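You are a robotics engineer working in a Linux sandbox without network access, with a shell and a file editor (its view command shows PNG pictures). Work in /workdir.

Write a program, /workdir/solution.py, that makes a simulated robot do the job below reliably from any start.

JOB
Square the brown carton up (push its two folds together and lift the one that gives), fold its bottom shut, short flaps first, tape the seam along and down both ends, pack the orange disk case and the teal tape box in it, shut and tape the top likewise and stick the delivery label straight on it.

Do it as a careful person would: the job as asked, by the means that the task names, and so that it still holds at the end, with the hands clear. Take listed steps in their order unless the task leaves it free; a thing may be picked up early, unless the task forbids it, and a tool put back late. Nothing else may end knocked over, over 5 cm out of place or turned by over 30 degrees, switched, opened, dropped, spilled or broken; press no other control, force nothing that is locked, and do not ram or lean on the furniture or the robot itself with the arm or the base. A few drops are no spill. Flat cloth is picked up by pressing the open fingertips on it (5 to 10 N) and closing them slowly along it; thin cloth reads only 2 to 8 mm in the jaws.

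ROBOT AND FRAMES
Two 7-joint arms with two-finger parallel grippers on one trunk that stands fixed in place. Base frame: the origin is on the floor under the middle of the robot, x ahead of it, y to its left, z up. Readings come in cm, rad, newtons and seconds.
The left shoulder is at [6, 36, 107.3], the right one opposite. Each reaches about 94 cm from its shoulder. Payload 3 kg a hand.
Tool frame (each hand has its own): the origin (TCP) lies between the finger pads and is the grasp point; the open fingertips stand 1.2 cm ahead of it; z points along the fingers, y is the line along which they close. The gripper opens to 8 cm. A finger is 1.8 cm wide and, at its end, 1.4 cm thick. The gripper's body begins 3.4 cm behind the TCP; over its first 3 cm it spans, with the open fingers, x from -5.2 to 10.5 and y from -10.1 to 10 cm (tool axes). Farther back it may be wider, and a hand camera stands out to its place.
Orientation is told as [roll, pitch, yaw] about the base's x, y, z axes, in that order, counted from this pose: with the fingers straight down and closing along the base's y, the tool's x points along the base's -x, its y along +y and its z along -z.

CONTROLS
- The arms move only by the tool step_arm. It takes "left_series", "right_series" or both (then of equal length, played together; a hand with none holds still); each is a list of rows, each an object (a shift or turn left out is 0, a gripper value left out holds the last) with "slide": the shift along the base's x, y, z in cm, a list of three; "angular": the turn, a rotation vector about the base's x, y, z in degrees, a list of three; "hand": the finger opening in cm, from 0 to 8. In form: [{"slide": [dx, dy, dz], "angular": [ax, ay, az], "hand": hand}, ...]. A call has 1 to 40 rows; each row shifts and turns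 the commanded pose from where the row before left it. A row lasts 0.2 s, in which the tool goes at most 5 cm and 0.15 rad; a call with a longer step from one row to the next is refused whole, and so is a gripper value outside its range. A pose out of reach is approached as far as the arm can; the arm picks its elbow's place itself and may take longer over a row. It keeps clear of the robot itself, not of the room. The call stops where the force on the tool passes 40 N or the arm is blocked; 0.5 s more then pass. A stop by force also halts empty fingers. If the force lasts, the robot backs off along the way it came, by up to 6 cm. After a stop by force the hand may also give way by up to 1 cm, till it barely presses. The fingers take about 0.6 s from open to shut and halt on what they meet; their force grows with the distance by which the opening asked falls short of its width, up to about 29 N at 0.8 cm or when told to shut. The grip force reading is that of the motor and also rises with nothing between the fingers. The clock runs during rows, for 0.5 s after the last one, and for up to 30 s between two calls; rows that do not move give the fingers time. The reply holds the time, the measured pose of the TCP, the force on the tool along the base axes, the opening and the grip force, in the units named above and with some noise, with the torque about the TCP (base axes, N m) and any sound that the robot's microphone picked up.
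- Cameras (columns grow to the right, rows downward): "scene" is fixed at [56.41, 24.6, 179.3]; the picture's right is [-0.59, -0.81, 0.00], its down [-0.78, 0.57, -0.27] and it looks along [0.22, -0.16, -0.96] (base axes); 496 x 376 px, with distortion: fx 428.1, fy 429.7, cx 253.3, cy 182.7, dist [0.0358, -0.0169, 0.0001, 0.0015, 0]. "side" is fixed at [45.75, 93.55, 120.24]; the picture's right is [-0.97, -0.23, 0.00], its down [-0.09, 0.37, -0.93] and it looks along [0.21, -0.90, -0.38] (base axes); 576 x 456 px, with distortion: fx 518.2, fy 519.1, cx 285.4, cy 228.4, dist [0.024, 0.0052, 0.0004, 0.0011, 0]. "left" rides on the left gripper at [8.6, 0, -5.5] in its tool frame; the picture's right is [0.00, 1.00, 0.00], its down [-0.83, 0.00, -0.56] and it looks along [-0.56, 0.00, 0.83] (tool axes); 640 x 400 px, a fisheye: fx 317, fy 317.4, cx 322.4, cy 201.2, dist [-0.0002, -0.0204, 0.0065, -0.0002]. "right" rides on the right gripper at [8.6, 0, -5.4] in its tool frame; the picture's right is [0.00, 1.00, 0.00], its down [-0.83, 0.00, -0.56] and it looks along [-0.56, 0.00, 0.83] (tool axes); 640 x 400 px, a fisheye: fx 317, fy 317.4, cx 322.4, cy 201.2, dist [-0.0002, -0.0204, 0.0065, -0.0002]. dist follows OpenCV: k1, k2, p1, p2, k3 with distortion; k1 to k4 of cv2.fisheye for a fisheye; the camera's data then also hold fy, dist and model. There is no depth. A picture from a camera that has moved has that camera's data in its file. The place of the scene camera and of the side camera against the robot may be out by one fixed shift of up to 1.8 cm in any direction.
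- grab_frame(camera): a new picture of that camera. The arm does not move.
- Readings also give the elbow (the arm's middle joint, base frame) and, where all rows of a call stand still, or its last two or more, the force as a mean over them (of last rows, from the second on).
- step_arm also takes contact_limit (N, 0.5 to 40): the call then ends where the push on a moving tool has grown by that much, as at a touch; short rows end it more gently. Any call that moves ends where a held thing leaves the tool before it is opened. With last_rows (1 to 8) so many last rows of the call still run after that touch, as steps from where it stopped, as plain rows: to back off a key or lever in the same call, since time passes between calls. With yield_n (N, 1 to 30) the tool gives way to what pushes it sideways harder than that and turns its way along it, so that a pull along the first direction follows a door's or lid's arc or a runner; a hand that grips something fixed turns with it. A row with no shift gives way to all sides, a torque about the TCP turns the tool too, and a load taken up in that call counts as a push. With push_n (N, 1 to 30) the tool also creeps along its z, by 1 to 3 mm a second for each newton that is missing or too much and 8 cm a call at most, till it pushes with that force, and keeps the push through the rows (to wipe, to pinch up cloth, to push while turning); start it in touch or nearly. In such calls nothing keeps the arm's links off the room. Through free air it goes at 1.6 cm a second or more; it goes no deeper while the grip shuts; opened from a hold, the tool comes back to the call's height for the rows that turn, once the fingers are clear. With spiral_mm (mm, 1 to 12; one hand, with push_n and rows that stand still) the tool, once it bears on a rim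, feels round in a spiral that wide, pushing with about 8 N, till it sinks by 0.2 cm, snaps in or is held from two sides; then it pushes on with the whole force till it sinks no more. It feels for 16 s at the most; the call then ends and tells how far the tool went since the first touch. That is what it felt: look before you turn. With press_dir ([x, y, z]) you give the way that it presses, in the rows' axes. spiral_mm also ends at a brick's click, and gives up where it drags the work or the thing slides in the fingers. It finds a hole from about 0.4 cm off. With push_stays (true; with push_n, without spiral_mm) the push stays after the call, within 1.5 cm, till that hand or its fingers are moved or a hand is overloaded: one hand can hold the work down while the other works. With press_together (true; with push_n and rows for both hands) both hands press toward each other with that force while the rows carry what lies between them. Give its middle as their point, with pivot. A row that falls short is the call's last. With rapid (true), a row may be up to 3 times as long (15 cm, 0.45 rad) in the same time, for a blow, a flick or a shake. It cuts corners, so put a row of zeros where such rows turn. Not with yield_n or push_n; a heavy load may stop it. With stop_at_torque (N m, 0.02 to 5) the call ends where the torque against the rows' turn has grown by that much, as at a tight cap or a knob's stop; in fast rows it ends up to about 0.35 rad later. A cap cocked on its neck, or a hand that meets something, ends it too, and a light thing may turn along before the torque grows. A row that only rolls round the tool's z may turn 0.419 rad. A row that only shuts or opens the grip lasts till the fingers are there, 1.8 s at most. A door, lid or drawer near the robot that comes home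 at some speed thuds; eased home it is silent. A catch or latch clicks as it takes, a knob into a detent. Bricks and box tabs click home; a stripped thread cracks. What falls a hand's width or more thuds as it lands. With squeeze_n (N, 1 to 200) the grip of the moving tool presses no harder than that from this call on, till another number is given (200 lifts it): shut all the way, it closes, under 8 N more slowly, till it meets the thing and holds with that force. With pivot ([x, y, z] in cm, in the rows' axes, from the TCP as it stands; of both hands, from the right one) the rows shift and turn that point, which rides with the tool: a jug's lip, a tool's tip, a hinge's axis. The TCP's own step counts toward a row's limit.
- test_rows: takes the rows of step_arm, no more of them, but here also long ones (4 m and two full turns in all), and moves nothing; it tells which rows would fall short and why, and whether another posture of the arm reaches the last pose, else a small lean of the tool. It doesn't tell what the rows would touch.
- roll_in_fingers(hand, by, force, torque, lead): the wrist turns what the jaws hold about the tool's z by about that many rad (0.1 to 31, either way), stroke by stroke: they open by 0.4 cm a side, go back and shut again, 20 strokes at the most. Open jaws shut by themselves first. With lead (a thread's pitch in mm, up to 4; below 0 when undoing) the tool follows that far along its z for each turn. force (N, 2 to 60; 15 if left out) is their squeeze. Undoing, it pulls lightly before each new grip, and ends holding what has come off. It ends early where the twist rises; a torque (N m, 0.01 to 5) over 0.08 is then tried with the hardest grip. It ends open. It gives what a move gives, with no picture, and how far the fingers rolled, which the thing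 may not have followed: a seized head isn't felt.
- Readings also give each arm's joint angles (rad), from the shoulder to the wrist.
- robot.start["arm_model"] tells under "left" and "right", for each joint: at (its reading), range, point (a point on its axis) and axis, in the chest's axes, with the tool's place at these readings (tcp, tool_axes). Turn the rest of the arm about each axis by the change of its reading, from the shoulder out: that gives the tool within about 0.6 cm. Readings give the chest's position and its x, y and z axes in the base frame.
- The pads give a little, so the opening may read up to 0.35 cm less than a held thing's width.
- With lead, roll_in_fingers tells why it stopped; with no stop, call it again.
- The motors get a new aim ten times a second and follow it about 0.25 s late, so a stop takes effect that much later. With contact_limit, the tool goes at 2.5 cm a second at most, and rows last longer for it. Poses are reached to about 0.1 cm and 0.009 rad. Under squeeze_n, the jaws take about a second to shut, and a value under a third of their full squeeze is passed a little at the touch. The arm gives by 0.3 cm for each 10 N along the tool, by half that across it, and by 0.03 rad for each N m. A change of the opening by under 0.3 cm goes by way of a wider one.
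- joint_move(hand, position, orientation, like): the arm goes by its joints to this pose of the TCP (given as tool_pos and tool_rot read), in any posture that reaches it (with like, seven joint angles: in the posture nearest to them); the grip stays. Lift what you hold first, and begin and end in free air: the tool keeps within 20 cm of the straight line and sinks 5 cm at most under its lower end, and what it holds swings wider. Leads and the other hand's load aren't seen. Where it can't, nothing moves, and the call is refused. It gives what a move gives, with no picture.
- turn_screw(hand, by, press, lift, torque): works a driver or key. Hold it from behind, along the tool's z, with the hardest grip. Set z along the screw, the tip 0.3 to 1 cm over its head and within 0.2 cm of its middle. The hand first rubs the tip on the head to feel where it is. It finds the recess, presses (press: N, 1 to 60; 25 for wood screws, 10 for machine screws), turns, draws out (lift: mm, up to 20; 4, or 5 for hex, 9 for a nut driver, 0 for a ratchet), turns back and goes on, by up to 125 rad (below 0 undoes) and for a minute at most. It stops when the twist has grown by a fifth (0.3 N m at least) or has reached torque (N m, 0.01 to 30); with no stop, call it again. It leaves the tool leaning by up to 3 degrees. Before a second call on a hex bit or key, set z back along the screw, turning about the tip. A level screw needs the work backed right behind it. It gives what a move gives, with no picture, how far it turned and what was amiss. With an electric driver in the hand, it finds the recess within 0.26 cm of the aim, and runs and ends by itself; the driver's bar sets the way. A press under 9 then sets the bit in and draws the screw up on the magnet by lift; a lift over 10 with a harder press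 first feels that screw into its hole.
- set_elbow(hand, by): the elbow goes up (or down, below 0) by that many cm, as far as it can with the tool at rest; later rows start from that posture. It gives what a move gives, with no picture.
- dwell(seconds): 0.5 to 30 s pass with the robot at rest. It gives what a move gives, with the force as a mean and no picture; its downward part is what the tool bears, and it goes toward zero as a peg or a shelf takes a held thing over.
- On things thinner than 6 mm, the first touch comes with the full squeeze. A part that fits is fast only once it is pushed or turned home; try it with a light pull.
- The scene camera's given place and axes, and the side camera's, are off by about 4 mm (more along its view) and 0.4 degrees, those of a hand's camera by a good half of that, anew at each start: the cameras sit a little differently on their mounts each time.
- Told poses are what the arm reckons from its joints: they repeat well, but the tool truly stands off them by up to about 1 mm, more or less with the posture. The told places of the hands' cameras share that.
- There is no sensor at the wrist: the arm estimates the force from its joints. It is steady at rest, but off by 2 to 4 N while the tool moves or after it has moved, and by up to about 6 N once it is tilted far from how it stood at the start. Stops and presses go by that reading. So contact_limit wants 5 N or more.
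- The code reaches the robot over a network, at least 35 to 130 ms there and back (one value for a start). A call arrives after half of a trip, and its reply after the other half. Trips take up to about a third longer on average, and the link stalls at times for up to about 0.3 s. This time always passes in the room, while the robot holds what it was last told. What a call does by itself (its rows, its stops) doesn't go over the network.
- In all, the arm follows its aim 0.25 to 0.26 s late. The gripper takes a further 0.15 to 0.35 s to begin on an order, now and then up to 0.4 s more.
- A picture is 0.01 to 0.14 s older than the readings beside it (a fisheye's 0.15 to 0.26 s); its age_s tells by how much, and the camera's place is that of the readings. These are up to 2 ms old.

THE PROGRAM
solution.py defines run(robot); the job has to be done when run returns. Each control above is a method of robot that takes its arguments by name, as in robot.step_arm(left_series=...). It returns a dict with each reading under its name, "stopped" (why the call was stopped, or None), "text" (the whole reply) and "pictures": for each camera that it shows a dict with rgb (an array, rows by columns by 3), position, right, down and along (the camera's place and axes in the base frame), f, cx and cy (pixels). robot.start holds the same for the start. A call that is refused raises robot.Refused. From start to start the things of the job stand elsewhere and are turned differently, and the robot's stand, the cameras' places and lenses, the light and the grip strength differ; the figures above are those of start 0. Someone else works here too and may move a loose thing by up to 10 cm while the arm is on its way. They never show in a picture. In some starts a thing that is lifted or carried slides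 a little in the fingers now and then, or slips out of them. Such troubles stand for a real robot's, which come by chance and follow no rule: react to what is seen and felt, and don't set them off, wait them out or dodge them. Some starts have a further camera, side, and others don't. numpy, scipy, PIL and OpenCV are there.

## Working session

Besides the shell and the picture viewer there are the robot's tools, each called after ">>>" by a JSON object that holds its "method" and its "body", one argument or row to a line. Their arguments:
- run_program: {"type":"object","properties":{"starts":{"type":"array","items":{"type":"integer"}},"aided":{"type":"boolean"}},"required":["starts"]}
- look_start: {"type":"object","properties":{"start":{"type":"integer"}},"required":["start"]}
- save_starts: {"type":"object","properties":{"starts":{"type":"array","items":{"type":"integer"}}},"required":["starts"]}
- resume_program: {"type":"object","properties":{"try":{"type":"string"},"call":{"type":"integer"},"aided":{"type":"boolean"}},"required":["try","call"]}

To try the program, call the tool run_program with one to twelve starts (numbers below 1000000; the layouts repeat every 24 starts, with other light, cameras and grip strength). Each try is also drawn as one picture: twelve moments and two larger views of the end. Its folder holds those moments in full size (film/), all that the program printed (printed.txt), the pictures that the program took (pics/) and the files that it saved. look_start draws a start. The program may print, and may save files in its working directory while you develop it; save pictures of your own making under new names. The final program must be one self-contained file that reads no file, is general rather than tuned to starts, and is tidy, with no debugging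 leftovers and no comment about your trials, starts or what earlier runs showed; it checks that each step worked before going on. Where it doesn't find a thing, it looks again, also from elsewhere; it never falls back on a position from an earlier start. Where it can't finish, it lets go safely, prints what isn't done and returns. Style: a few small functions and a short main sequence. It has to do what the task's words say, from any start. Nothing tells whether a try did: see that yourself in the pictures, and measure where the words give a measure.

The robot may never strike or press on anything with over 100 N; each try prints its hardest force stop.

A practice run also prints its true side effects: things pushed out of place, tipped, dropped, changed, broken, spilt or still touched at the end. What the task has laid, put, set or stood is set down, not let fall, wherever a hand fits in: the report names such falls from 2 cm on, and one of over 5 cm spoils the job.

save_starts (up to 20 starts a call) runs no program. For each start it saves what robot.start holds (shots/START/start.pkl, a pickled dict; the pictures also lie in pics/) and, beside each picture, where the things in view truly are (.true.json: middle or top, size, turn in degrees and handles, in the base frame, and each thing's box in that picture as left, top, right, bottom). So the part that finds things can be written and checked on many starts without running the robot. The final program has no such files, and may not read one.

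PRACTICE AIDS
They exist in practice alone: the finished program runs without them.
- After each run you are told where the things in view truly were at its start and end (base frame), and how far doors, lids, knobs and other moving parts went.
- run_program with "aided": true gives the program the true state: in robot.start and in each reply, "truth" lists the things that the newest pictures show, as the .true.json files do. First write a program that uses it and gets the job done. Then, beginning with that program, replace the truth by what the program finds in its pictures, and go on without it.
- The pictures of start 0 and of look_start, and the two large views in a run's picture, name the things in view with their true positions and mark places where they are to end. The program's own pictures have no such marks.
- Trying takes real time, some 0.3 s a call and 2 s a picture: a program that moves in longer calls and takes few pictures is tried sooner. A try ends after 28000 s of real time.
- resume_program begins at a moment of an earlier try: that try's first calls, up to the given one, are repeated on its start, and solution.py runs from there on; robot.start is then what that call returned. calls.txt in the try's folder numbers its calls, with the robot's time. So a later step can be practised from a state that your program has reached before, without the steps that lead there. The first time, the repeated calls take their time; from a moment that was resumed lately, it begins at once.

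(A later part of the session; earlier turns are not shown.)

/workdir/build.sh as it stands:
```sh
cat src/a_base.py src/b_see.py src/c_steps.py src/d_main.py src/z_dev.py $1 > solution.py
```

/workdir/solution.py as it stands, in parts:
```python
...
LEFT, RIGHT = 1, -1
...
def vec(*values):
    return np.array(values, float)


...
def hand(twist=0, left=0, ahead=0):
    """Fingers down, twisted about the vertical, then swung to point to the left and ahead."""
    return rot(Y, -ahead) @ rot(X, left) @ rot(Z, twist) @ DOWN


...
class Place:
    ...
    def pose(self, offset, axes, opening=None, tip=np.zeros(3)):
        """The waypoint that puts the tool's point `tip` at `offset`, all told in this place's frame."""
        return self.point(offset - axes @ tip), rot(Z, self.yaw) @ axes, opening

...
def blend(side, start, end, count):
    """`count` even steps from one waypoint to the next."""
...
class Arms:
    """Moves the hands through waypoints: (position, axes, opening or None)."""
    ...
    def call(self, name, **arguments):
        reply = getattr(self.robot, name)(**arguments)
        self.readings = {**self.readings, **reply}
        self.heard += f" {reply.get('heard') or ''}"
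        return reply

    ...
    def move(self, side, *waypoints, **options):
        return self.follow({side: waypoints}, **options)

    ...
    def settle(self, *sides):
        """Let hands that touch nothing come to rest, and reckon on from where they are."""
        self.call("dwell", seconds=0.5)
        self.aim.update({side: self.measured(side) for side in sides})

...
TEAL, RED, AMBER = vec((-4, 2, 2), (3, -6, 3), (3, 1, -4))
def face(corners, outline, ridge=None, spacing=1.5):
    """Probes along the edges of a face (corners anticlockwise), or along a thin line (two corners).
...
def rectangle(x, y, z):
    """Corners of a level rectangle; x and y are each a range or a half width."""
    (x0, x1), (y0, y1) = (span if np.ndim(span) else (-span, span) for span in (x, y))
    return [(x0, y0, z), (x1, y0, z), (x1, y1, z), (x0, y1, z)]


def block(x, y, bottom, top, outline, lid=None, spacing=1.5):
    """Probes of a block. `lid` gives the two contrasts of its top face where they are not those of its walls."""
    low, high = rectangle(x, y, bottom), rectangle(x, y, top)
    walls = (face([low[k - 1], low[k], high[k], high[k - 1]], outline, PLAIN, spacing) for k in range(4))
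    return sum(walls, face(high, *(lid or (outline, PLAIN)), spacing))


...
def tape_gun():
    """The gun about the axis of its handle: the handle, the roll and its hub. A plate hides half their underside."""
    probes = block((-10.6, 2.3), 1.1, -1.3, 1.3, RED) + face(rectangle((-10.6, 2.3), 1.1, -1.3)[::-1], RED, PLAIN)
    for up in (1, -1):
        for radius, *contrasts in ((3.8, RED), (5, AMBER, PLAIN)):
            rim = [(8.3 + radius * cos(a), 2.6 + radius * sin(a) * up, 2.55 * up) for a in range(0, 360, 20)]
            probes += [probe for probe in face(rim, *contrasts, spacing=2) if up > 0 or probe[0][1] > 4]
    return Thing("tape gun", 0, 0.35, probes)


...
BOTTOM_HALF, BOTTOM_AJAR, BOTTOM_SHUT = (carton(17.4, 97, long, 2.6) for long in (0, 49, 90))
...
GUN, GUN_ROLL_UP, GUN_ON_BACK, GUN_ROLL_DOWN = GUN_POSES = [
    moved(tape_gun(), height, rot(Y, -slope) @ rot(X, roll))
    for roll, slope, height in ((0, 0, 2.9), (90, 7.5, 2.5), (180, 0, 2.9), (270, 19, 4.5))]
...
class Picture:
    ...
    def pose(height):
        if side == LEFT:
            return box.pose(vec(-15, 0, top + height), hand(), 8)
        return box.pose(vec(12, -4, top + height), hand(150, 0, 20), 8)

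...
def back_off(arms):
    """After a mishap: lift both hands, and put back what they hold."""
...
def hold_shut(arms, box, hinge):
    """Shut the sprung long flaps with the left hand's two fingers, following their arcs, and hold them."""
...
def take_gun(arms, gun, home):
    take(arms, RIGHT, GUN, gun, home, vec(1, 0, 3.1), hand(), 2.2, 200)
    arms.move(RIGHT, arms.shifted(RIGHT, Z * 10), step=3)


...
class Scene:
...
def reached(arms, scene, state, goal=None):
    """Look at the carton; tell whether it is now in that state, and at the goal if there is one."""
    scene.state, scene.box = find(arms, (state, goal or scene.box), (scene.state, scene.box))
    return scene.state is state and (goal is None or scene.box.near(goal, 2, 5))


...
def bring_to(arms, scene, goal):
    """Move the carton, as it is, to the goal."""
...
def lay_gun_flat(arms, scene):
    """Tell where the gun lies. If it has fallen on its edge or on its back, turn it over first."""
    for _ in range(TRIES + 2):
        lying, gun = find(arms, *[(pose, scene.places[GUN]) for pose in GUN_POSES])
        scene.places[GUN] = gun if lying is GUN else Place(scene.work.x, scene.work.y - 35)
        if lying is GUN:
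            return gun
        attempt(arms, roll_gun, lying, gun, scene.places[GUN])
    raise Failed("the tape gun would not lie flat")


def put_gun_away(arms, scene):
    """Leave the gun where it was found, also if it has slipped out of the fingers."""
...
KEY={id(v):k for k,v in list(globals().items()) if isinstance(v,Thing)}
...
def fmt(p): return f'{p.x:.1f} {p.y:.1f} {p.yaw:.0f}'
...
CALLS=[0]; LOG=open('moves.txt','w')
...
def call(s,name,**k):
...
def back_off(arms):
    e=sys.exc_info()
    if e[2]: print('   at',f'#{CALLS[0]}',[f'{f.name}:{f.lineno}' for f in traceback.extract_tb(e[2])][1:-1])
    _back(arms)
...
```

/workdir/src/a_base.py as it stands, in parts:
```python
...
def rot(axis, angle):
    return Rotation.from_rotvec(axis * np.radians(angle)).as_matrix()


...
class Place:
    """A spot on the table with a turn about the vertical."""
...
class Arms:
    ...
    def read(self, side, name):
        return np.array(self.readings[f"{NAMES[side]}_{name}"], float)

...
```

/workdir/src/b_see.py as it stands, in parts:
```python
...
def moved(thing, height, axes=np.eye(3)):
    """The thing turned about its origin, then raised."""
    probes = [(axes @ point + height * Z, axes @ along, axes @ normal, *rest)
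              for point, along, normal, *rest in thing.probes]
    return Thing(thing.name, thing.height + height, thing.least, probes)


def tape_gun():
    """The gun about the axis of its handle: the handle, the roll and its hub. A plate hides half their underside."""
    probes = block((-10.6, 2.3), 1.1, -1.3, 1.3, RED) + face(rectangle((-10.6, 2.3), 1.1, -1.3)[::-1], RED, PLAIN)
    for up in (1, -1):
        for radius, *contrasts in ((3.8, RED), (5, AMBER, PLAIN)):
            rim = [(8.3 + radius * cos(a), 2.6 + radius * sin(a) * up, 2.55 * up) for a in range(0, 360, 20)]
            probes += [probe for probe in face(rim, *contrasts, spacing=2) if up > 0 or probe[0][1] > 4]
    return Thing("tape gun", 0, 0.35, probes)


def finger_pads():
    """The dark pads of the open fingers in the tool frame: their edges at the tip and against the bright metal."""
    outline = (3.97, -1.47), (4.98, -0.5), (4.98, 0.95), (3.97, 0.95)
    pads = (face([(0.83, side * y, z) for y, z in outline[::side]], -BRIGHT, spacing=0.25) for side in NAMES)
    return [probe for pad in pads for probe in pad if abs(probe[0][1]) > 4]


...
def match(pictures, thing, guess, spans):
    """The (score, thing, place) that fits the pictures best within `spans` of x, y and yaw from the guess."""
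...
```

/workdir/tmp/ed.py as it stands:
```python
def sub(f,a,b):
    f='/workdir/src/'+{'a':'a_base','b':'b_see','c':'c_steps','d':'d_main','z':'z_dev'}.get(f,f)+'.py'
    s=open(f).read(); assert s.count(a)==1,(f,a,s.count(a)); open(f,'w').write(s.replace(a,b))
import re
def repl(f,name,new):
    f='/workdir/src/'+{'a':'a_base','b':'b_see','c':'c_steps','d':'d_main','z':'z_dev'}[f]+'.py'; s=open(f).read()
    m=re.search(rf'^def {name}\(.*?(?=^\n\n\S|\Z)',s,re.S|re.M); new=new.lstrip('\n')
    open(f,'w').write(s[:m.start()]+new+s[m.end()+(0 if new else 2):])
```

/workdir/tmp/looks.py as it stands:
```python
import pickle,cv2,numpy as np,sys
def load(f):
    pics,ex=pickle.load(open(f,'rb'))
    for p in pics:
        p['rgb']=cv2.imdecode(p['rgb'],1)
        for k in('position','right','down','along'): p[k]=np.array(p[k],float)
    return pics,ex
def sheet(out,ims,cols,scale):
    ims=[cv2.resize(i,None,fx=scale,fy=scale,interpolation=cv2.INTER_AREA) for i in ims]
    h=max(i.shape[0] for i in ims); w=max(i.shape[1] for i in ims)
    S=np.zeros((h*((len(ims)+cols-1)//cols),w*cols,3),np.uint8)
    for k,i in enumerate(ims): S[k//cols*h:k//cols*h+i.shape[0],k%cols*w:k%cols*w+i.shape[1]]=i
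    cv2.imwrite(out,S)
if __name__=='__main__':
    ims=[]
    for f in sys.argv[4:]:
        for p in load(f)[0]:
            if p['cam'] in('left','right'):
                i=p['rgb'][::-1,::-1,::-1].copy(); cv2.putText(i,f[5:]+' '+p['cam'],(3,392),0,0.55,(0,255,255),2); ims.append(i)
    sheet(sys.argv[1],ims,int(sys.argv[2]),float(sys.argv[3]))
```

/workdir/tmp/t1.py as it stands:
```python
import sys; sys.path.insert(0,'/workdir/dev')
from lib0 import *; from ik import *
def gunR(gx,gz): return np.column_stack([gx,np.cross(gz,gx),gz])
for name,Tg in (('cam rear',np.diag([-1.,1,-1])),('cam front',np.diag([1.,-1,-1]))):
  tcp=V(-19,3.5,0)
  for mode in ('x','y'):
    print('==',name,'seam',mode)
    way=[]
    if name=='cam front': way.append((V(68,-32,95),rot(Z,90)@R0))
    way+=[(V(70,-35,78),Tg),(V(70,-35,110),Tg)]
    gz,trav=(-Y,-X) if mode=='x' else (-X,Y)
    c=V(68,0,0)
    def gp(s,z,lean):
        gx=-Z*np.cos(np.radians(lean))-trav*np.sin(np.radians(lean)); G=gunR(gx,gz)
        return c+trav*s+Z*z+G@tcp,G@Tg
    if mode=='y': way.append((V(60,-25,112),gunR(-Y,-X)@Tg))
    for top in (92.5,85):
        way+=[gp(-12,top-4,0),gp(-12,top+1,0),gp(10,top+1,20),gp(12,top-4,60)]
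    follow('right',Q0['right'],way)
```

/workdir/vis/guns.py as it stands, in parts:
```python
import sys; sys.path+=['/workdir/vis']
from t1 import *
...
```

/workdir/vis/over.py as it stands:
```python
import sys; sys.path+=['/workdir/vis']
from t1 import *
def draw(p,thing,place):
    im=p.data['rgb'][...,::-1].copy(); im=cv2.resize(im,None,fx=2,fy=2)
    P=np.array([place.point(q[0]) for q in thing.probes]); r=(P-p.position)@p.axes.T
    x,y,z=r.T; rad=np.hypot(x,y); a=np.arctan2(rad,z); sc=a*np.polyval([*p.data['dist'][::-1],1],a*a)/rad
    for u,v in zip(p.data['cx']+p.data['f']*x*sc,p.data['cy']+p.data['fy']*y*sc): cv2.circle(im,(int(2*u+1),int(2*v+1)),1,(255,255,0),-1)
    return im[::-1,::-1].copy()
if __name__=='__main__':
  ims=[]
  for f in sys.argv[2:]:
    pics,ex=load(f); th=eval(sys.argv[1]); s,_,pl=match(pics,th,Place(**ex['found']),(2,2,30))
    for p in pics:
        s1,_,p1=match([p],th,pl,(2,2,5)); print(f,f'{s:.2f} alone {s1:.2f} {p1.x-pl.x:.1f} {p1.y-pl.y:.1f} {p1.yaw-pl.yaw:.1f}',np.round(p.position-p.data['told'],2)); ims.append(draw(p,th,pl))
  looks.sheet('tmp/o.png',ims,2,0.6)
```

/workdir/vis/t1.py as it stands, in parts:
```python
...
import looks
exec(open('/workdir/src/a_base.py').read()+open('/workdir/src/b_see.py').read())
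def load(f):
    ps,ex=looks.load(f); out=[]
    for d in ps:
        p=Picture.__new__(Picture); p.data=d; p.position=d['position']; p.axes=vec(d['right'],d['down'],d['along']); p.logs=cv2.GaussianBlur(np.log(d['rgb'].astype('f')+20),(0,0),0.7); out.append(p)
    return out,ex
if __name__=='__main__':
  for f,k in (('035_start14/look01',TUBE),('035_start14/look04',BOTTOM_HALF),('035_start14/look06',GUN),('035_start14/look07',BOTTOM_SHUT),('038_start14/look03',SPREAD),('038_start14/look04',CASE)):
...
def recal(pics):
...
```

>>> {"method": "resume_program", "body": {
  "try": "051_start54",
  "call": 126
}}

```text
start 54: the program ran to its end; ended at 868 s after 257 calls; force stops 0; side effects: none; picture: runs/058_start54/film.png
truly, at the start (base frame, cm): brown carton middle [63.7, -25.6, 75.2], turned -90.0 degrees; orange disk case middle [63.6, -2.3, 76.7], turned -152.0 degrees; brown carton inside top [59.5, -25.6, 82.8], turned -90.0 degrees; teal tape box middle [78.0, 4.1, 76.2], turned -118.0 degrees; delivery label middle [89.6, -5.3, 82.5], turned -70.0 degrees; brown carton back bottom flap middle [55.2, -40.7, 76.1], turned to 0.0 degrees (shut 90.0, open 0.0); brown carton right bottom flap middle [55.6, -43.7, 75.4], turned to -0.0 degrees (shut 90.0, open 0.0); brown carton back wall middle [63.8, -40.6, 76.1], turned to 178.0 degrees (shut 90.0, open 0.0); brown carton front bottom flap middle [55.1, -25.7, 75.2], turned to 0.0 degrees (shut 90.0, open 0.0); brown carton right wall middle [63.9, -43.6, 75.4], turned to 2.0 degrees (shut 90.0, open 0.0); brown carton left bottom flap middle [55.4, -22.7, 75.8], turned to 0.0 degrees (shut 90.0, open 0.0); brown carton left wall middle [63.7, -22.6, 75.8], turned to 2.0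 degrees (shut 90.0, open 0.0); brown carton back top flap middle [72.5, -40.5, 76.1], turned to 0.0 degrees (shut 90.0, open 0.0); brown carton right top flap middle [72.1, -43.5, 75.4], turned to -0.0 degrees (shut 90.0, open 0.0); brown carton front top flap middle [72.4, -25.5, 75.2], turned to 0.0 degrees (shut 90.0, open 0.0); brown carton left top flap middle [71.9, -22.5, 75.8], turned to 0.0 degrees (shut 90.0, open 0.0)
truly, at the end (base frame, cm): brown carton middle [64.8, -14.8, 87.4], turned 0.0 degrees; orange disk case middle [59.7, 34.1, 76.7], turned 90.0 degrees; brown carton inside top [64.8, -7.1, 91.6], turned 0.0 degrees; teal tape box middle [60.0, 23.9, 76.2], turned -90.0 degrees; delivery label middle [89.6, -5.3, 82.5], turned -70.0 degrees; red tape gun middle [76.5, -58.0, 77.9], turned 6.0 degrees; brown carton back bottom flap middle [65.4, -2.4, 94.7], turned to 49.4 degrees (shut 90.0, open 0.0); brown carton back wall middle [65.4, 0.5, 87.4], turned to 92.6 degrees (shut 90.0, open 0.0); yellow t-shirt middle [73.3, 48.0, 78.0], its own corners (two of the hem, then the upper outer ends) [[65.6, 50.1, 75.2], [72.2, 45.1, 75.5], [72.1, 39.4, 75.1], [67.8, 56.9, 75.1]], the middle of its top edge [83.2, 45.5, 75.9], 18% lying open; brown carton left bottom flap middle [58.2, -7.3, 91.4], turned to 96.8 degrees (shut 90.0, open 0.0); brown carton left wall middle [54.4, -7.2, 87.4], turned to 87.4 degrees (shut 90.0, open 0.0); brown carton back top flap middle [65.4, 0.5, 78.8], turned to 1.1 degrees (shut 90.0, open 0.0)
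truly, parts that move: brown carton back bottom flap turns from 90 (shut) to 0 (open) degrees: 0 at the start, 0 to 49.4 on the way, 49.4 at the end; brown carton right bottom flap turns from 90 (shut) to 0 (open) degrees: -0 at the start, -0 to 98 on the way, 98 at the end; brown carton back wall turns from 90 (shut) to 0 (open) degrees: 178 at the start, 92.6 to 178 on the way, 92.6 at the end; brown carton front bottom flap turns from 90 (shut) to 0 (open) degrees: 0 at the start, 0 to 50.1 on the way, 50.1 at the end; brown carton right wall turns from 90 (shut) to 0 (open) degrees: 2 at the start, 2 to 87.4 on the way, 87.4 at the end; brown carton left bottom flap turns from 90 (shut) to 0 (open) degrees: 0 at the start, 0 to 96.8 on the way, 96.8 at the end; brown carton left wall turns from 90 (shut) to 0 (open) degrees: 2 at the start, 2 to 87.4 on the way, 87.4 at the end; brown carton back top flap turns from 90 (shut) to 0 (open) degrees: 0 at the start, 0 to 1.1 on the way, 1.1 at the end
  found #7 GUN_ROLL_UP 64.2 -45.2 25
  found #24 GUN_ON_BACK 65.5 -42.7 -12
recover
  found #42 GUN_ON_BACK 65.5 -42.7 -12
  found #66 GUN_ROLL_DOWN 58.2 -48.7 8
roll_gun: the tape gun has moved
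   at #69 ['roll_gun:730', 'take:488']
  found #85 GUN_ROLL_DOWN 58.3 -48.7 8
roll_gun: the tape gun has moved
   at #88 ['roll_gun:730', 'take:488']
  found #104 GUN_ROLL_DOWN 58.2 -48.7 8
  found #121 GUN 65.1 -42.9 -44
  found #139 GUN 72.1 -60.2 6
  found #146 GUN 72.2 -60.1 7
  found #170 GUN 61.0 -49.0 -9
  found #187 GUN 63.9 -42.3 28
  found #204 GUN 62.1 -42.5 30
  found #221 GUN 63.7 -42.6 14
recover
  found #239 GUN 63.6 -42.6 14
  found #257 GUN 72.2 -60.2 6
```

```bash
cd /workdir; sed -n 1,75p runs/058_start54/looks.txt | cut -c1-70 | paste - - - - | cut -c1-200 | head -20; python3 vis/over.py GUN_ROLL_DOWN $(ls runs/058_start54/look*GUN_ROLL_DOWN.pkl | head -2) $(ls runs/058_start54/look09_*.pkl)
```

```text
1 #7 GUN 64.0 -45.4 27 s0.17  	      GUN_ROLL_UP 64.2 -45.2 25 s0.52 	      GUN_ON_BACK 56.7 -49.2 -154 s0.21 	      GUN_ROLL_DOWN 64.0 -45.6 23 s0.24 
2 #10 GUN_ROLL_UP 63.7 -45.3 25 s0.44  	3 #24 GUN 65.5 -42.7 -13 s0.21  	      GUN_ROLL_UP 57.6 -40.8 -190 s0.36 	      GUN_ON_BACK 65.5 -42.7 -12 s0.45 
      GUN_ROLL_DOWN 63.8 -43.8 -28 s0.22 	4 #31 GUN 67.0 -52.2 112 s0.11  	      GUN_ROLL_UP 65.8 -47.3 -56 s0.10 	      GUN_ON_BACK 67.3 -47.6 182 s0.16 
      GUN_ROLL_DOWN 65.0 -46.7 -48 s0.19 	5 #35 GUN 65.3 -42.7 -15 s0.23  	      GUN_ROLL_UP 65.4 -43.1 -18 s0.34 	      GUN_ON_BACK 65.5 -42.7 -15 s0.40 
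      GUN_ROLL_DOWN 58.4 -40.6 162 s0.24 	6 #42 GUN 65.4 -42.7 -13 s0.21  	      GUN_ROLL_UP 57.5 -41.0 173 s0.39 	      GUN_ON_BACK 65.5 -42.7 -12 s0.44 
      GUN_ROLL_DOWN 64.6 -43.9 -27 s0.25 	7 #45 GUN_ON_BACK 65.5 -42.6 -14 s0.59  	8 #59 GUN 54.2 -49.1 -5 s0.20  	      GUN_ROLL_UP 58.8 -48.6 9 s0.26 
      GUN_ON_BACK 58.6 -49.1 -1 s0.23 	      GUN_ROLL_DOWN 58.2 -48.7 7 s0.43 	9 #66 GUN 58.2 -48.1 20 s0.19  	      GUN_ROLL_UP 58.7 -48.7 7 s0.30 
      GUN_ON_BACK 58.7 -48.3 9 s0.26 	      GUN_ROLL_DOWN 58.2 -48.7 8 s0.41 	10 #69 GUN_ROLL_DOWN 55.2 -49.2 7 s0.48  	11 #78 GUN 54.1 -49.3 -5 s0.20  
      GUN_ROLL_UP 58.8 -48.5 8 s0.27 	      GUN_ON_BACK 58.6 -48.9 4 s0.24 	      GUN_ROLL_DOWN 58.3 -48.8 7 s0.43 	12 #85 GUN 58.1 -48.1 20 s0.19  
      GUN_ROLL_UP 58.4 -48.7 7 s0.30 	      GUN_ON_BACK 58.3 -48.3 16 s0.24 	      GUN_ROLL_DOWN 58.3 -48.7 8 s0.41 	13 #88 GUN_ROLL_DOWN 55.1 -49.2 6 s0.48  
14 #97 GUN 54.1 -49.3 -4 s0.19  	      GUN_ROLL_UP 58.7 -48.6 9 s0.26 	      GUN_ON_BACK 58.7 -48.9 2 s0.23 	      GUN_ROLL_DOWN 58.3 -48.8 7 s0.43 
15 #104 GUN 58.1 -48.1 20 s0.19  	      GUN_ROLL_UP 58.6 -48.7 7 s0.30 	      GUN_ON_BACK 58.7 -48.3 16 s0.24 	      GUN_ROLL_DOWN 58.2 -48.7 8 s0.41 
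16 #107 GUN_ROLL_DOWN 58.5 -48.9 7 s0.47  	17 #121 GUN 65.1 -42.9 -44 s0.53  	      GUN_ROLL_UP 59.5 -37.1 138 s0.37 	      GUN_ON_BACK 65.1 -43.1 -45 s0.43 
      GUN_ROLL_DOWN 64.1 -43.4 -56 s0.33 	18 #124 GUN 65.1 -42.9 -44 s0.53  	19 #139 GUN 72.1 -60.2 6 s0.52  	      GUN_ROLL_UP 63.9 -60.9 -176 s0.35 
      GUN_ON_BACK 72.2 -60.3 6 s0.41 	      GUN_ROLL_DOWN 71.6 -60.5 0 s0.28 	20 #146 GUN 72.2 -60.1 7 s0.52  	      GUN_ROLL_UP 64.0 -60.9 -177 s0.35 
      GUN_ON_BACK 72.2 -60.1 7 s0.42 	      GUN_ROLL_DOWN 71.6 -60.5 2 s0.27 	21 #149 GUN 72.2 -60.1 6 s0.48  	22 #163 GUN 60.9 -49.0 -8 s0.50  
      GUN_ROLL_UP 61.4 -49.3 -7 s0.22 	      GUN_ON_BACK 60.9 -49.1 -9 s0.39 	      GUN_ROLL_DOWN 52.8 -47.9 172 s0.20 	23 #170 GUN 61.0 -49.0 -9 s0.54  
      GUN_ROLL_UP 52.6 -47.6 -189 s0.37 	      GUN_ON_BACK 61.0 -49.0 -10 s0.44 	      GUN_ROLL_DOWN 60.7 -49.5 -14 s0.29 	24 #173 GUN 61.1 -48.8 -8 s0.50  
25 #187 GUN 63.9 -42.3 28 s0.47  	      GUN_ROLL_UP 64.0 -42.2 22 s0.24 	      GUN_ON_BACK 63.9 -42.3 28 s0.41 	
runs/058_start54/look10_GUN_ROLL_DOWN.pkl 0.51 alone 0.47 -0.1 -0.4 -2.5 [-0.13 -0.02  0.12]
runs/058_start54/look13_GUN_ROLL_DOWN.pkl 0.53 alone 0.46 0.1 -0.4 -2.7 [-0.12 -0.06  0.11]
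runs/058_start54/look09_GUN.pkl 0.41 alone 0.55 0.1 -0.2 1.7 [-0.15 -0.19  0.16]
runs/058_start54/look09_GUN.pkl 0.41 alone 0.40 0.1 -0.2 -5.2 [-0.15 -0.02  0.09]
```

View /workdir/tmp/o.png

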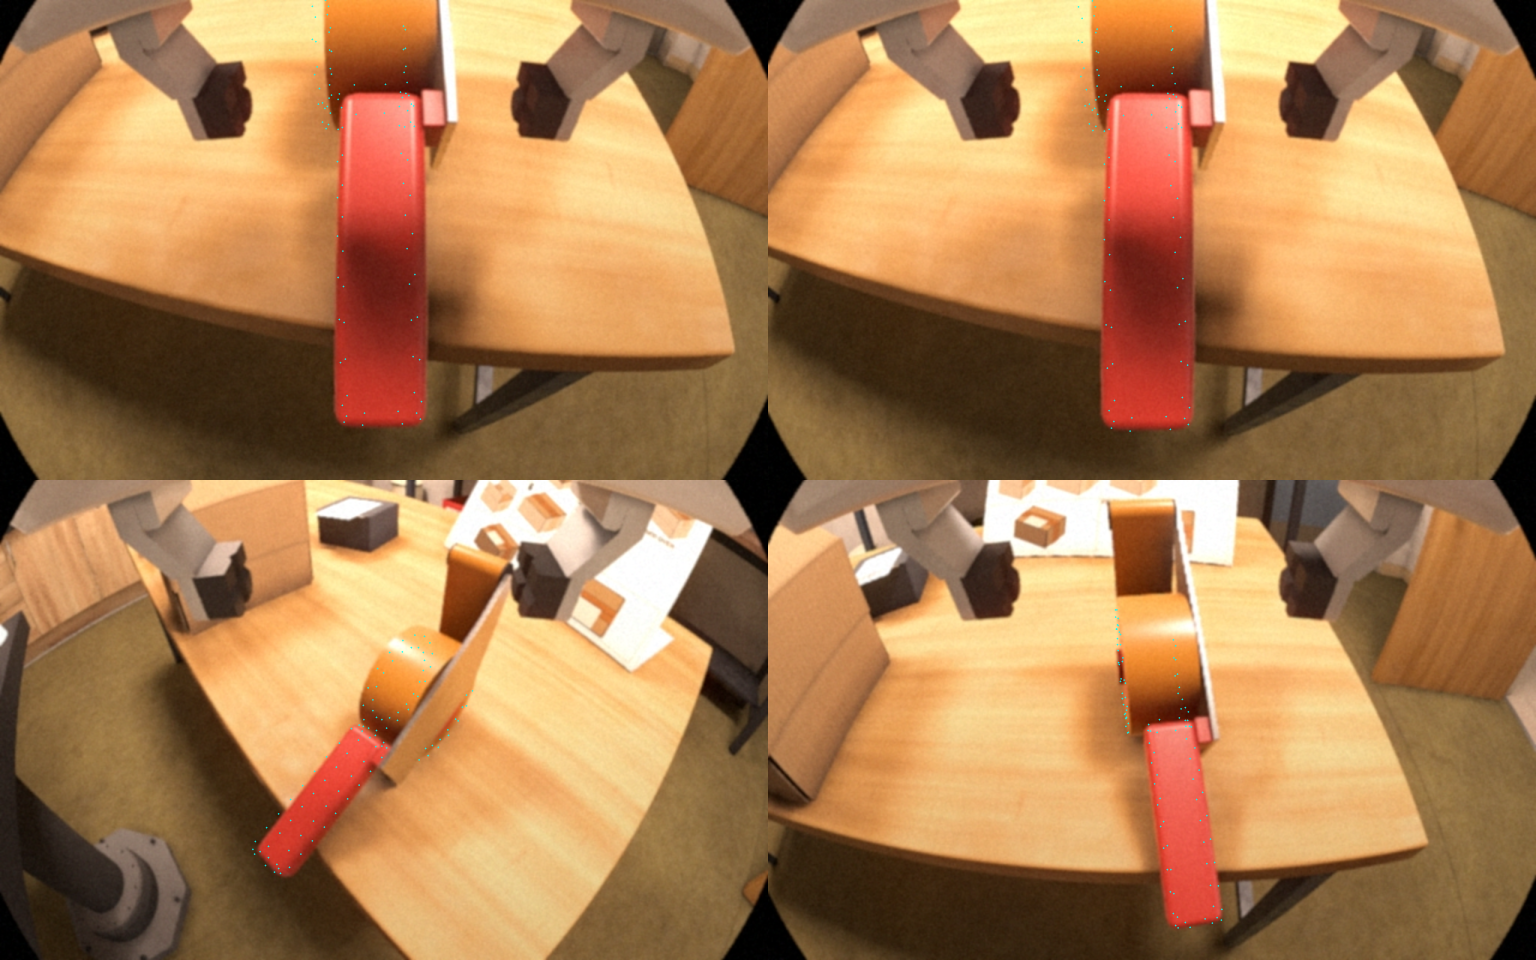

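```bash
cd /workdir; cat > vis/g4.py <<'EOF'
import sys; sys.path+=['/workdir/vis']
from t1 import *
import inspect
from multiprocessing import Pool
SRC=open('/workdir/src/b_see.py').read(); SRC=SRC[SRC.index('def tape_gun'):SRC.index('def finger_pads')]
def mk(h,w=1.1):
    g=dict(globals()); exec(SRC.replace('1.3',str(h)).replace('1.1',str(w)),g)
    return [moved(g['tape_gun'](), height, rot(Y, -slope) @ rot(X, roll)) for roll, slope, height in ((0, 0, 2.9), (90, 7.5, 2.5), (180, 0, 2.9), (270, 19, 4.5))]
V={'1.3':mk(1.3),'1.5':mk(1.5),'1.7':mk(1.7),'1.5/1':mk(1.5,1.0)}
def one(a):
    f,k=a; pics,ex=load(f); recal(pics); g=Place(**(ex['true'] if k==0 else ex['guess'])); s=f"{f[5:-4]:34s} n{len(pics)}"
    for n,M in V.items():
        sc,_,p=match(pics,M[k],g,(12,12,0 if len(pics)==1 else 20)); s+=f' | {n} {sc:.2f} {p.x-g.x:4.1f} {p.y-g.y:4.1f} {p.yaw-g.yaw:3.0f}'
    return s
G=lambda p:sorted(glob.glob('runs/'+p))
J=[(f,0) for d in (24,37,40,42,45) for f in G(f'048_start{d}/look*_GUN.pkl')[:3:2]]+[(f,1) for f in G('05[678]_start54/look*ROLL_UP.pkl')[::3]]+[(f,2) for f in G('058*/look*ON_BACK.pkl')+G('058*/look06*')]+[(f,3) for f in G('058*/look*ROLL_DOWN.pkl')+G('058*/look09*')]
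if __name__=='__main__':
    for l in Pool(2).imap(one,J): print(l)
EOF
python3 vis/g4.py
```

```text
048_start24/look02_GUN             n2 | 1.3 0.58 -0.1 -0.4   0 | 1.5 0.57 -0.1 -0.4   0 | 1.7 0.56 -0.1 -0.4   0 | 1.5/1 0.59 -0.1 -0.4   0
048_start24/look17_GUN             n1 | 1.3 0.54  0.3 -0.3   0 | 1.5 0.54  0.3 -0.3   0 | 1.7 0.54  0.1 -0.3  -0 | 1.5/1 0.54  0.2 -0.3   0
048_start37/look02_GUN             n2 | 1.3 0.58  0.1 -0.5   1 | 1.5 0.57  0.1 -0.5   1 | 1.7 0.56  0.1 -0.5   1 | 1.5/1 0.58  0.1 -0.5   1
048_start37/look17_GUN             n1 | 1.3 0.53  0.3 -0.5   2 | 1.5 0.53  0.3 -0.5   2 | 1.7 0.56 -0.5 -0.5   0 | 1.5/1 0.53  0.3 -0.5   2
048_start40/look02_GUN             n2 | 1.3 0.61  0.1 -0.4   1 | 1.5 0.61  0.1 -0.4   1 | 1.7 0.59  0.1 -0.4   1 | 1.5/1 0.61  0.0 -0.4   1
048_start40/look17_GUN             n1 | 1.3 0.58  0.1 -0.3  -0 | 1.5 0.58  0.1 -0.3  -0 | 1.7 0.57  0.1 -0.3  -0 | 1.5/1 0.58  0.1 -0.3  -0
048_start42/look02_GUN             n2 | 1.3 0.58  0.1 -0.5   1 | 1.5 0.58  0.0 -0.5   0 | 1.7 0.56  0.0 -0.5   0 | 1.5/1 0.58  0.0 -0.5   1
048_start42/look17_GUN             n1 | 1.3 0.51  0.3 -0.4   2 | 1.5 0.51  0.1 -0.5  -0 | 1.7 0.52 -0.1 -0.4   0 | 1.5/1 0.51  0.3 -0.3   1
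048_start45/look02_GUN             n2 | 1.3 0.59 -0.1 -0.4   0 | 1.5 0.58 -0.1 -0.5   0 | 1.7 0.57 -0.1 -0.5   0 | 1.5/1 0.59 -0.1 -0.4   0
048_start45/look17_GUN             n1 | 1.3 0.52 -0.1 -0.4   1 | 1.5 0.53 -0.1 -0.4   1 | 1.7 0.53 -0.1 -0.4   0 | 1.5/1 0.53 -0.1 -0.3   0
056_start54/look04_GUN_ROLL_UP     n1 | 1.3 0.42 -0.1 -0.1   1 | 1.5 0.65 -0.1 -0.1  -0 | 1.7 0.63 -0.2  0.2   2 | 1.5/1 0.65 -0.1  0.0   0
056_start54/look10_GUN_ROLL_UP     n1 | 1.3 0.44 -0.1 -0.1   1 | 1.5 0.65 -0.1 -0.1  -1 | 1.7 0.64 -0.2  0.2   2 | 1.5/1 0.65 -0.1 -0.1  -1
058_start54/look02_GUN_ROLL_UP     n1 | 1.3 0.44 -0.5 -0.1   0 | 1.5 0.65 -0.1 -0.1  -1 | 1.7 0.63 -0.3  0.2   2 | 1.5/1 0.64 -0.1 -0.1  -1
058_start54/look07_GUN_ON_BACK     n1 | 1.3 0.59  0.0  0.1  -3 | 1.5 0.57  0.1  0.1  -2 | 1.7 0.55  0.0  0.1  -2 | 1.5/1 0.59 -0.1  0.1  -2
058_start54/look06_GUN             n2 | 1.3 0.44  0.0  0.1   3 | 1.5 0.43  0.1  0.1   2 | 1.7 0.42  0.1  0.1   2 | 1.5/1 0.44  0.0  0.1   3
058_start54/look10_GUN_ROLL_DOWN   n1 | 1.3 0.48 -3.0 -0.5  -1 | 1.5 0.65  0.1 -0.1  -1 | 1.7 0.63  0.2 -0.1  -1 | 1.5/1 0.64  0.2 -0.1  -1
058_start54/look13_GUN_ROLL_DOWN   n1 | 1.3 0.48 -3.1 -0.5  -2 | 1.5 0.65  0.1 -0.1  -1 | 1.7 0.64 -0.0  0.1  -0 | 1.5/1 0.65  0.2 -0.1  -1
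058_start54/look16_GUN_ROLL_DOWN   n1 | 1.3 0.47  0.3 -0.1  -1 | 1.5 0.66  0.2 -0.1  -0 | 1.7 0.61  0.3 -0.1  -1 | 1.5/1 0.65  0.2 -0.1  -1
058_start54/look09_GUN             n2 | 1.3 0.41  0.0  0.0   1 | 1.5 0.45  0.1 -0.1   1 | 1.7 0.42 -0.0  0.0   1 | 1.5/1 0.45  0.1 -0.1   1
```

```bash
cd /workdir; cat > tmp/e1.py <<'EOF'
import sys; sys.path+=['/workdir/tmp']
from ed import *
sub('b','block((-10.6, 2.3), 1.1, -1.3, 1.3, RED) + face(rectangle((-10.6, 2.3), 1.1, -1.3)','block((-10.6, 2.3), 1.1, -1.5, 1.5, RED) + face(rectangle((-10.6, 2.3), 1.1, -1.5)')
sub('d','Place(scene.work.x, scene.work.y - 35)','Place(scene.work.x + 5, scene.work.y - 35)')
EOF
python3 tmp/e1.py; cat > ex/g2.py <<'EOF'
def dropit(arms,box,top,k):
    def roller(x, z, lean, y=0):
        gun = rot(Y, 90 - lean) @ rot(X, 90)
        return box.pose(vec(x, y, top + z) - gun @ vec(17.65, -3.5, -0.2), gun @ hand())
    W=[arms.aim[RIGHT], Place(box.x + 3, box.y - 35).pose(Z * 15, hand()),roller(13.6, 2, 0, -15),roller(13.6,-2,0)]
    P=[]
    for a,b,n in zip(W,W[1:],(6,22,6)): P+=blend(RIGHT,a,b,n)
    with suppress(Failed):
        if k>6: arms.move(RIGHT,*P[:6]); hold_shut(arms,box,top-.2); arms.move(RIGHT,*P[6:k],step=3.9,turn=8)
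        else: arms.move(RIGHT,*P[:k],step=3.9,turn=8)
        print('   from',k,arms.read(RIGHT,'tool_pos'))
        arms.move(RIGHT,*[(p[0],p[1],3.2) for p in P[k:k+2]],step=3.9,turn=8)
    arms.call('dwell',seconds=1.5); arms.settle(RIGHT); arms.homes.clear(); back_off(arms)
_find=find
def find(arms,*g):
    t,p=_find(arms,*g); print('  found',f'#{CALLS[0]}',KEY[id(t)],fmt(p),flush=True); return t,p
def run(robot):
    arms=Arms(robot); box=Place(65,-7); home=Place(*HOME)
    scene=Scene(box,box,[],home,BOTTOM_AJAR,box,{GUN:home})
    try:
        put_gun_away(arms,scene)
        for k in KS:
            reached(arms,scene,BOTTOM_AJAR); bring_to(arms,scene,box)
            take_gun(arms,scene.places[GUN],home); dropit(arms,scene.box,17.4,k); put_gun_away(arms,scene)
    except Failed as e: print('FAILED',e)
EOF
sh build.sh ex/g2.py; echo "HOME=(66.8,-49.7,-6); KS=[3,9,12,15,18,21,24,27]" >> solution.py; grep GUN runs/051_start56/looks.txt | head -4
```

```text
      GUN 66.3 -49.9 -6 s0.51 
2 #11 GUN 66.7 -50.0 -6 s0.68  
16 #115 GUN 66.7 -50.0 -6 s0.68  
17 #118 GUN 66.7 -50.1 -7 s0.67  
```

>>> {"method": "resume_program", "body": {
  "try": "051_start56",
  "call": 106
}}

```text
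start 56: the program ran to its end; ended at 824 s after 240 calls; force stops 0; side effects: none; picture: runs/059_start56/film.png
truly, at the start (base frame, cm): brown carton middle [74.1, -16.2, 75.2], turned -81.0 degrees; orange disk case middle [61.3, 18.7, 76.7], turned 106.0 degrees; brown carton inside top [69.9, -16.8, 82.8], turned -81.0 degrees; teal tape box middle [73.9, 11.1, 76.2], turned 3.0 degrees; delivery label middle [89.8, 8.0, 82.5], turned -88.0 degrees; brown carton back bottom flap middle [67.8, -32.3, 76.1], turned to 0.0 degrees (shut 90.0, open 0.0); brown carton right bottom flap middle [68.7, -35.2, 75.4], turned to -0.0 degrees (shut 90.0, open 0.0); brown carton front bottom flap middle [65.5, -17.5, 75.2], turned to 0.0 degrees (shut 90.0, open 0.0); brown carton left bottom flap middle [65.5, -14.4, 75.8], turned to 0.0 degrees (shut 90.0, open 0.0); brown carton back wall middle [76.4, -31.0, 76.1], turned to 178.0 degrees (shut 90.0, open 0.0); brown carton left wall middle [73.6, -13.2, 75.8], turned to 2.0 degrees (shut 90.0, open 0.0); red tape gun middle [71.4, -48.9, 77.9], turned -6.0 degrees; brown carton back top flap middle [84.9, -29.7, 76.1], turned to 0.0 degrees (shut 90.0, open 0.0); brown carton front top flap middle [82.6, -14.8, 75.2], turned to 0.0 degrees (shut 90.0, open 0.0); brown carton left top flap middle [81.8, -11.9, 75.8], turned to 0.0 degrees (shut 90.0, open 0.0)
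truly, at the end (base frame, cm): brown carton middle [64.5, -15.0, 87.4], turned -1.0 degrees; orange disk case middle [59.9, 34.0, 76.7], turned 90.0 degrees; brown carton inside top [64.7, -7.3, 91.6], turned -1.0 degrees; teal tape box middle [60.0, 23.6, 76.2], turned -88.0 degrees; delivery label middle [89.8, 8.0, 82.5], turned -88.0 degrees; brown carton front bottom flap middle [64.6, -11.9, 94.5], turned to 53.4 degrees (shut 90.0, open 0.0); brown carton left bottom flap middle [58.1, -7.4, 91.3], turned to 98.6 degrees (shut 90.0, open 0.0); brown carton left wall middle [54.3, -7.1, 87.4], turned to 87.4 degrees (shut 90.0, open 0.0); brown carton back bottom flap middle [65.4, -2.7, 94.5], turned to 53.4 degrees (shut 90.0, open 0.0); brown carton back wall middle [65.4, 0.3, 87.4], turned to 92.6 degrees (shut 90.0, open 0.0); brown carton right bottom flap middle [71.9, -7.3, 91.3], turned to 98.0 degrees (shut 90.0, open 0.0); brown carton front top flap middle [64.5, -15.0, 78.8], turned to 0.6 degrees (shut 90.0, open 0.0); brown carton left top flap middle [54.3, -7.1, 79.2], turned to -0.0 degrees (shut 90.0, open 0.0)
truly, parts that move: brown carton back bottom flap turns from 90 (shut) to 0 (open) degrees: 0 at the start, 0 to 90.5 on the way, 53.4 at the end; brown carton right bottom flap turns from 90 (shut) to 0 (open) degrees: -0 at the start, -0 to 98.1 on the way, 98 at the end; brown carton front bottom flap turns from 90 (shut) to 0 (open) degrees: 0 at the start, 0 to 90.5 on the way, 53.4 at the end; brown carton left bottom flap turns from 90 (shut) to 0 (open) degrees: 0 at the start, 0 to 98.8 on the way, 98.6 at the end; brown carton back wall turns from 90 (shut) to 0 (open) degrees: 178 at the start, 92.5 to 178 on the way,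 92.6 at the end; brown carton left wall turns from 90 (shut) to 0 (open) degrees: 2 at the start, 2 to 87.5 on the way, 87.4 at the end; brown carton back top flap turns from 90 (shut) to 0 (open) degrees: 0 at the start, 0 to 1.4 on the way, 1.3 at the end; brown carton front top flap turns from 90 (shut) to 0 (open) degrees: 0 at the start, 0 to 1.3 on the way, 0.6 at the end
  found #7 GUN 66.7 -49.9 -6
  found #11 BOTTOM_AJAR 65.1 -7.7 -1
   from 3 [ 67.84 -46.4   88.99]
  found #30 GUN 66.9 -43.9 -0
  found #48 GUN 66.9 -49.6 -5
  found #52 BOTTOM_AJAR 65.1 -7.7 -1
   from 9 [ 70.   -40.05  93.13]
  found #85 GUN 67.2 -37.1 -29
  found #103 GUN 66.8 -49.6 -5
  found #107 BOTTOM_AJAR 65.0 -7.6 -2
   from 12 [ 71.73 -37.33  96.08]
  found #144 GUN 62.1 -31.2 -38
  found #162 GUN 66.9 -49.6 -5
  found #166 BOTTOM_AJAR 65.0 -7.7 -1
   from 15 [ 73.65 -34.69  98.99]
FAILED the tape gun is not to be seen
```

```bash
cd /workdir; grep -v '^      ' runs/059_start56/looks.txt | tail -11; python3 tmp/looks.py tmp/o.png 2 1 $(ls runs/059_start56/look*.pkl | tail -10 | head -3)
```

```text
21 #169 GUN 67.1 -49.7 -7 s0.52  
22 #192 GUN 80.7 -62.3 -172 s0.05  
23 #196 GUN 92.3 13.4 173 s0.08  
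24 #203 GUN 59.6 24.1 -95 s0.10  
25 #207 GUN 93.0 -8.7 -118 s0.11  
26 #214 GUN 91.8 0.4 111 s0.13  
27 #218 GUN 65.7 48.3 -57 s0.10  
28 #225 GUN 59.7 24.6 -95 s0.11  
29 #229 GUN 97.0 -9.3 -76 s0.09  
30 #236 GUN 59.6 24.6 -95 s0.11  
31 #240 GUN 97.4 -9.6 -71 s0.09  
```

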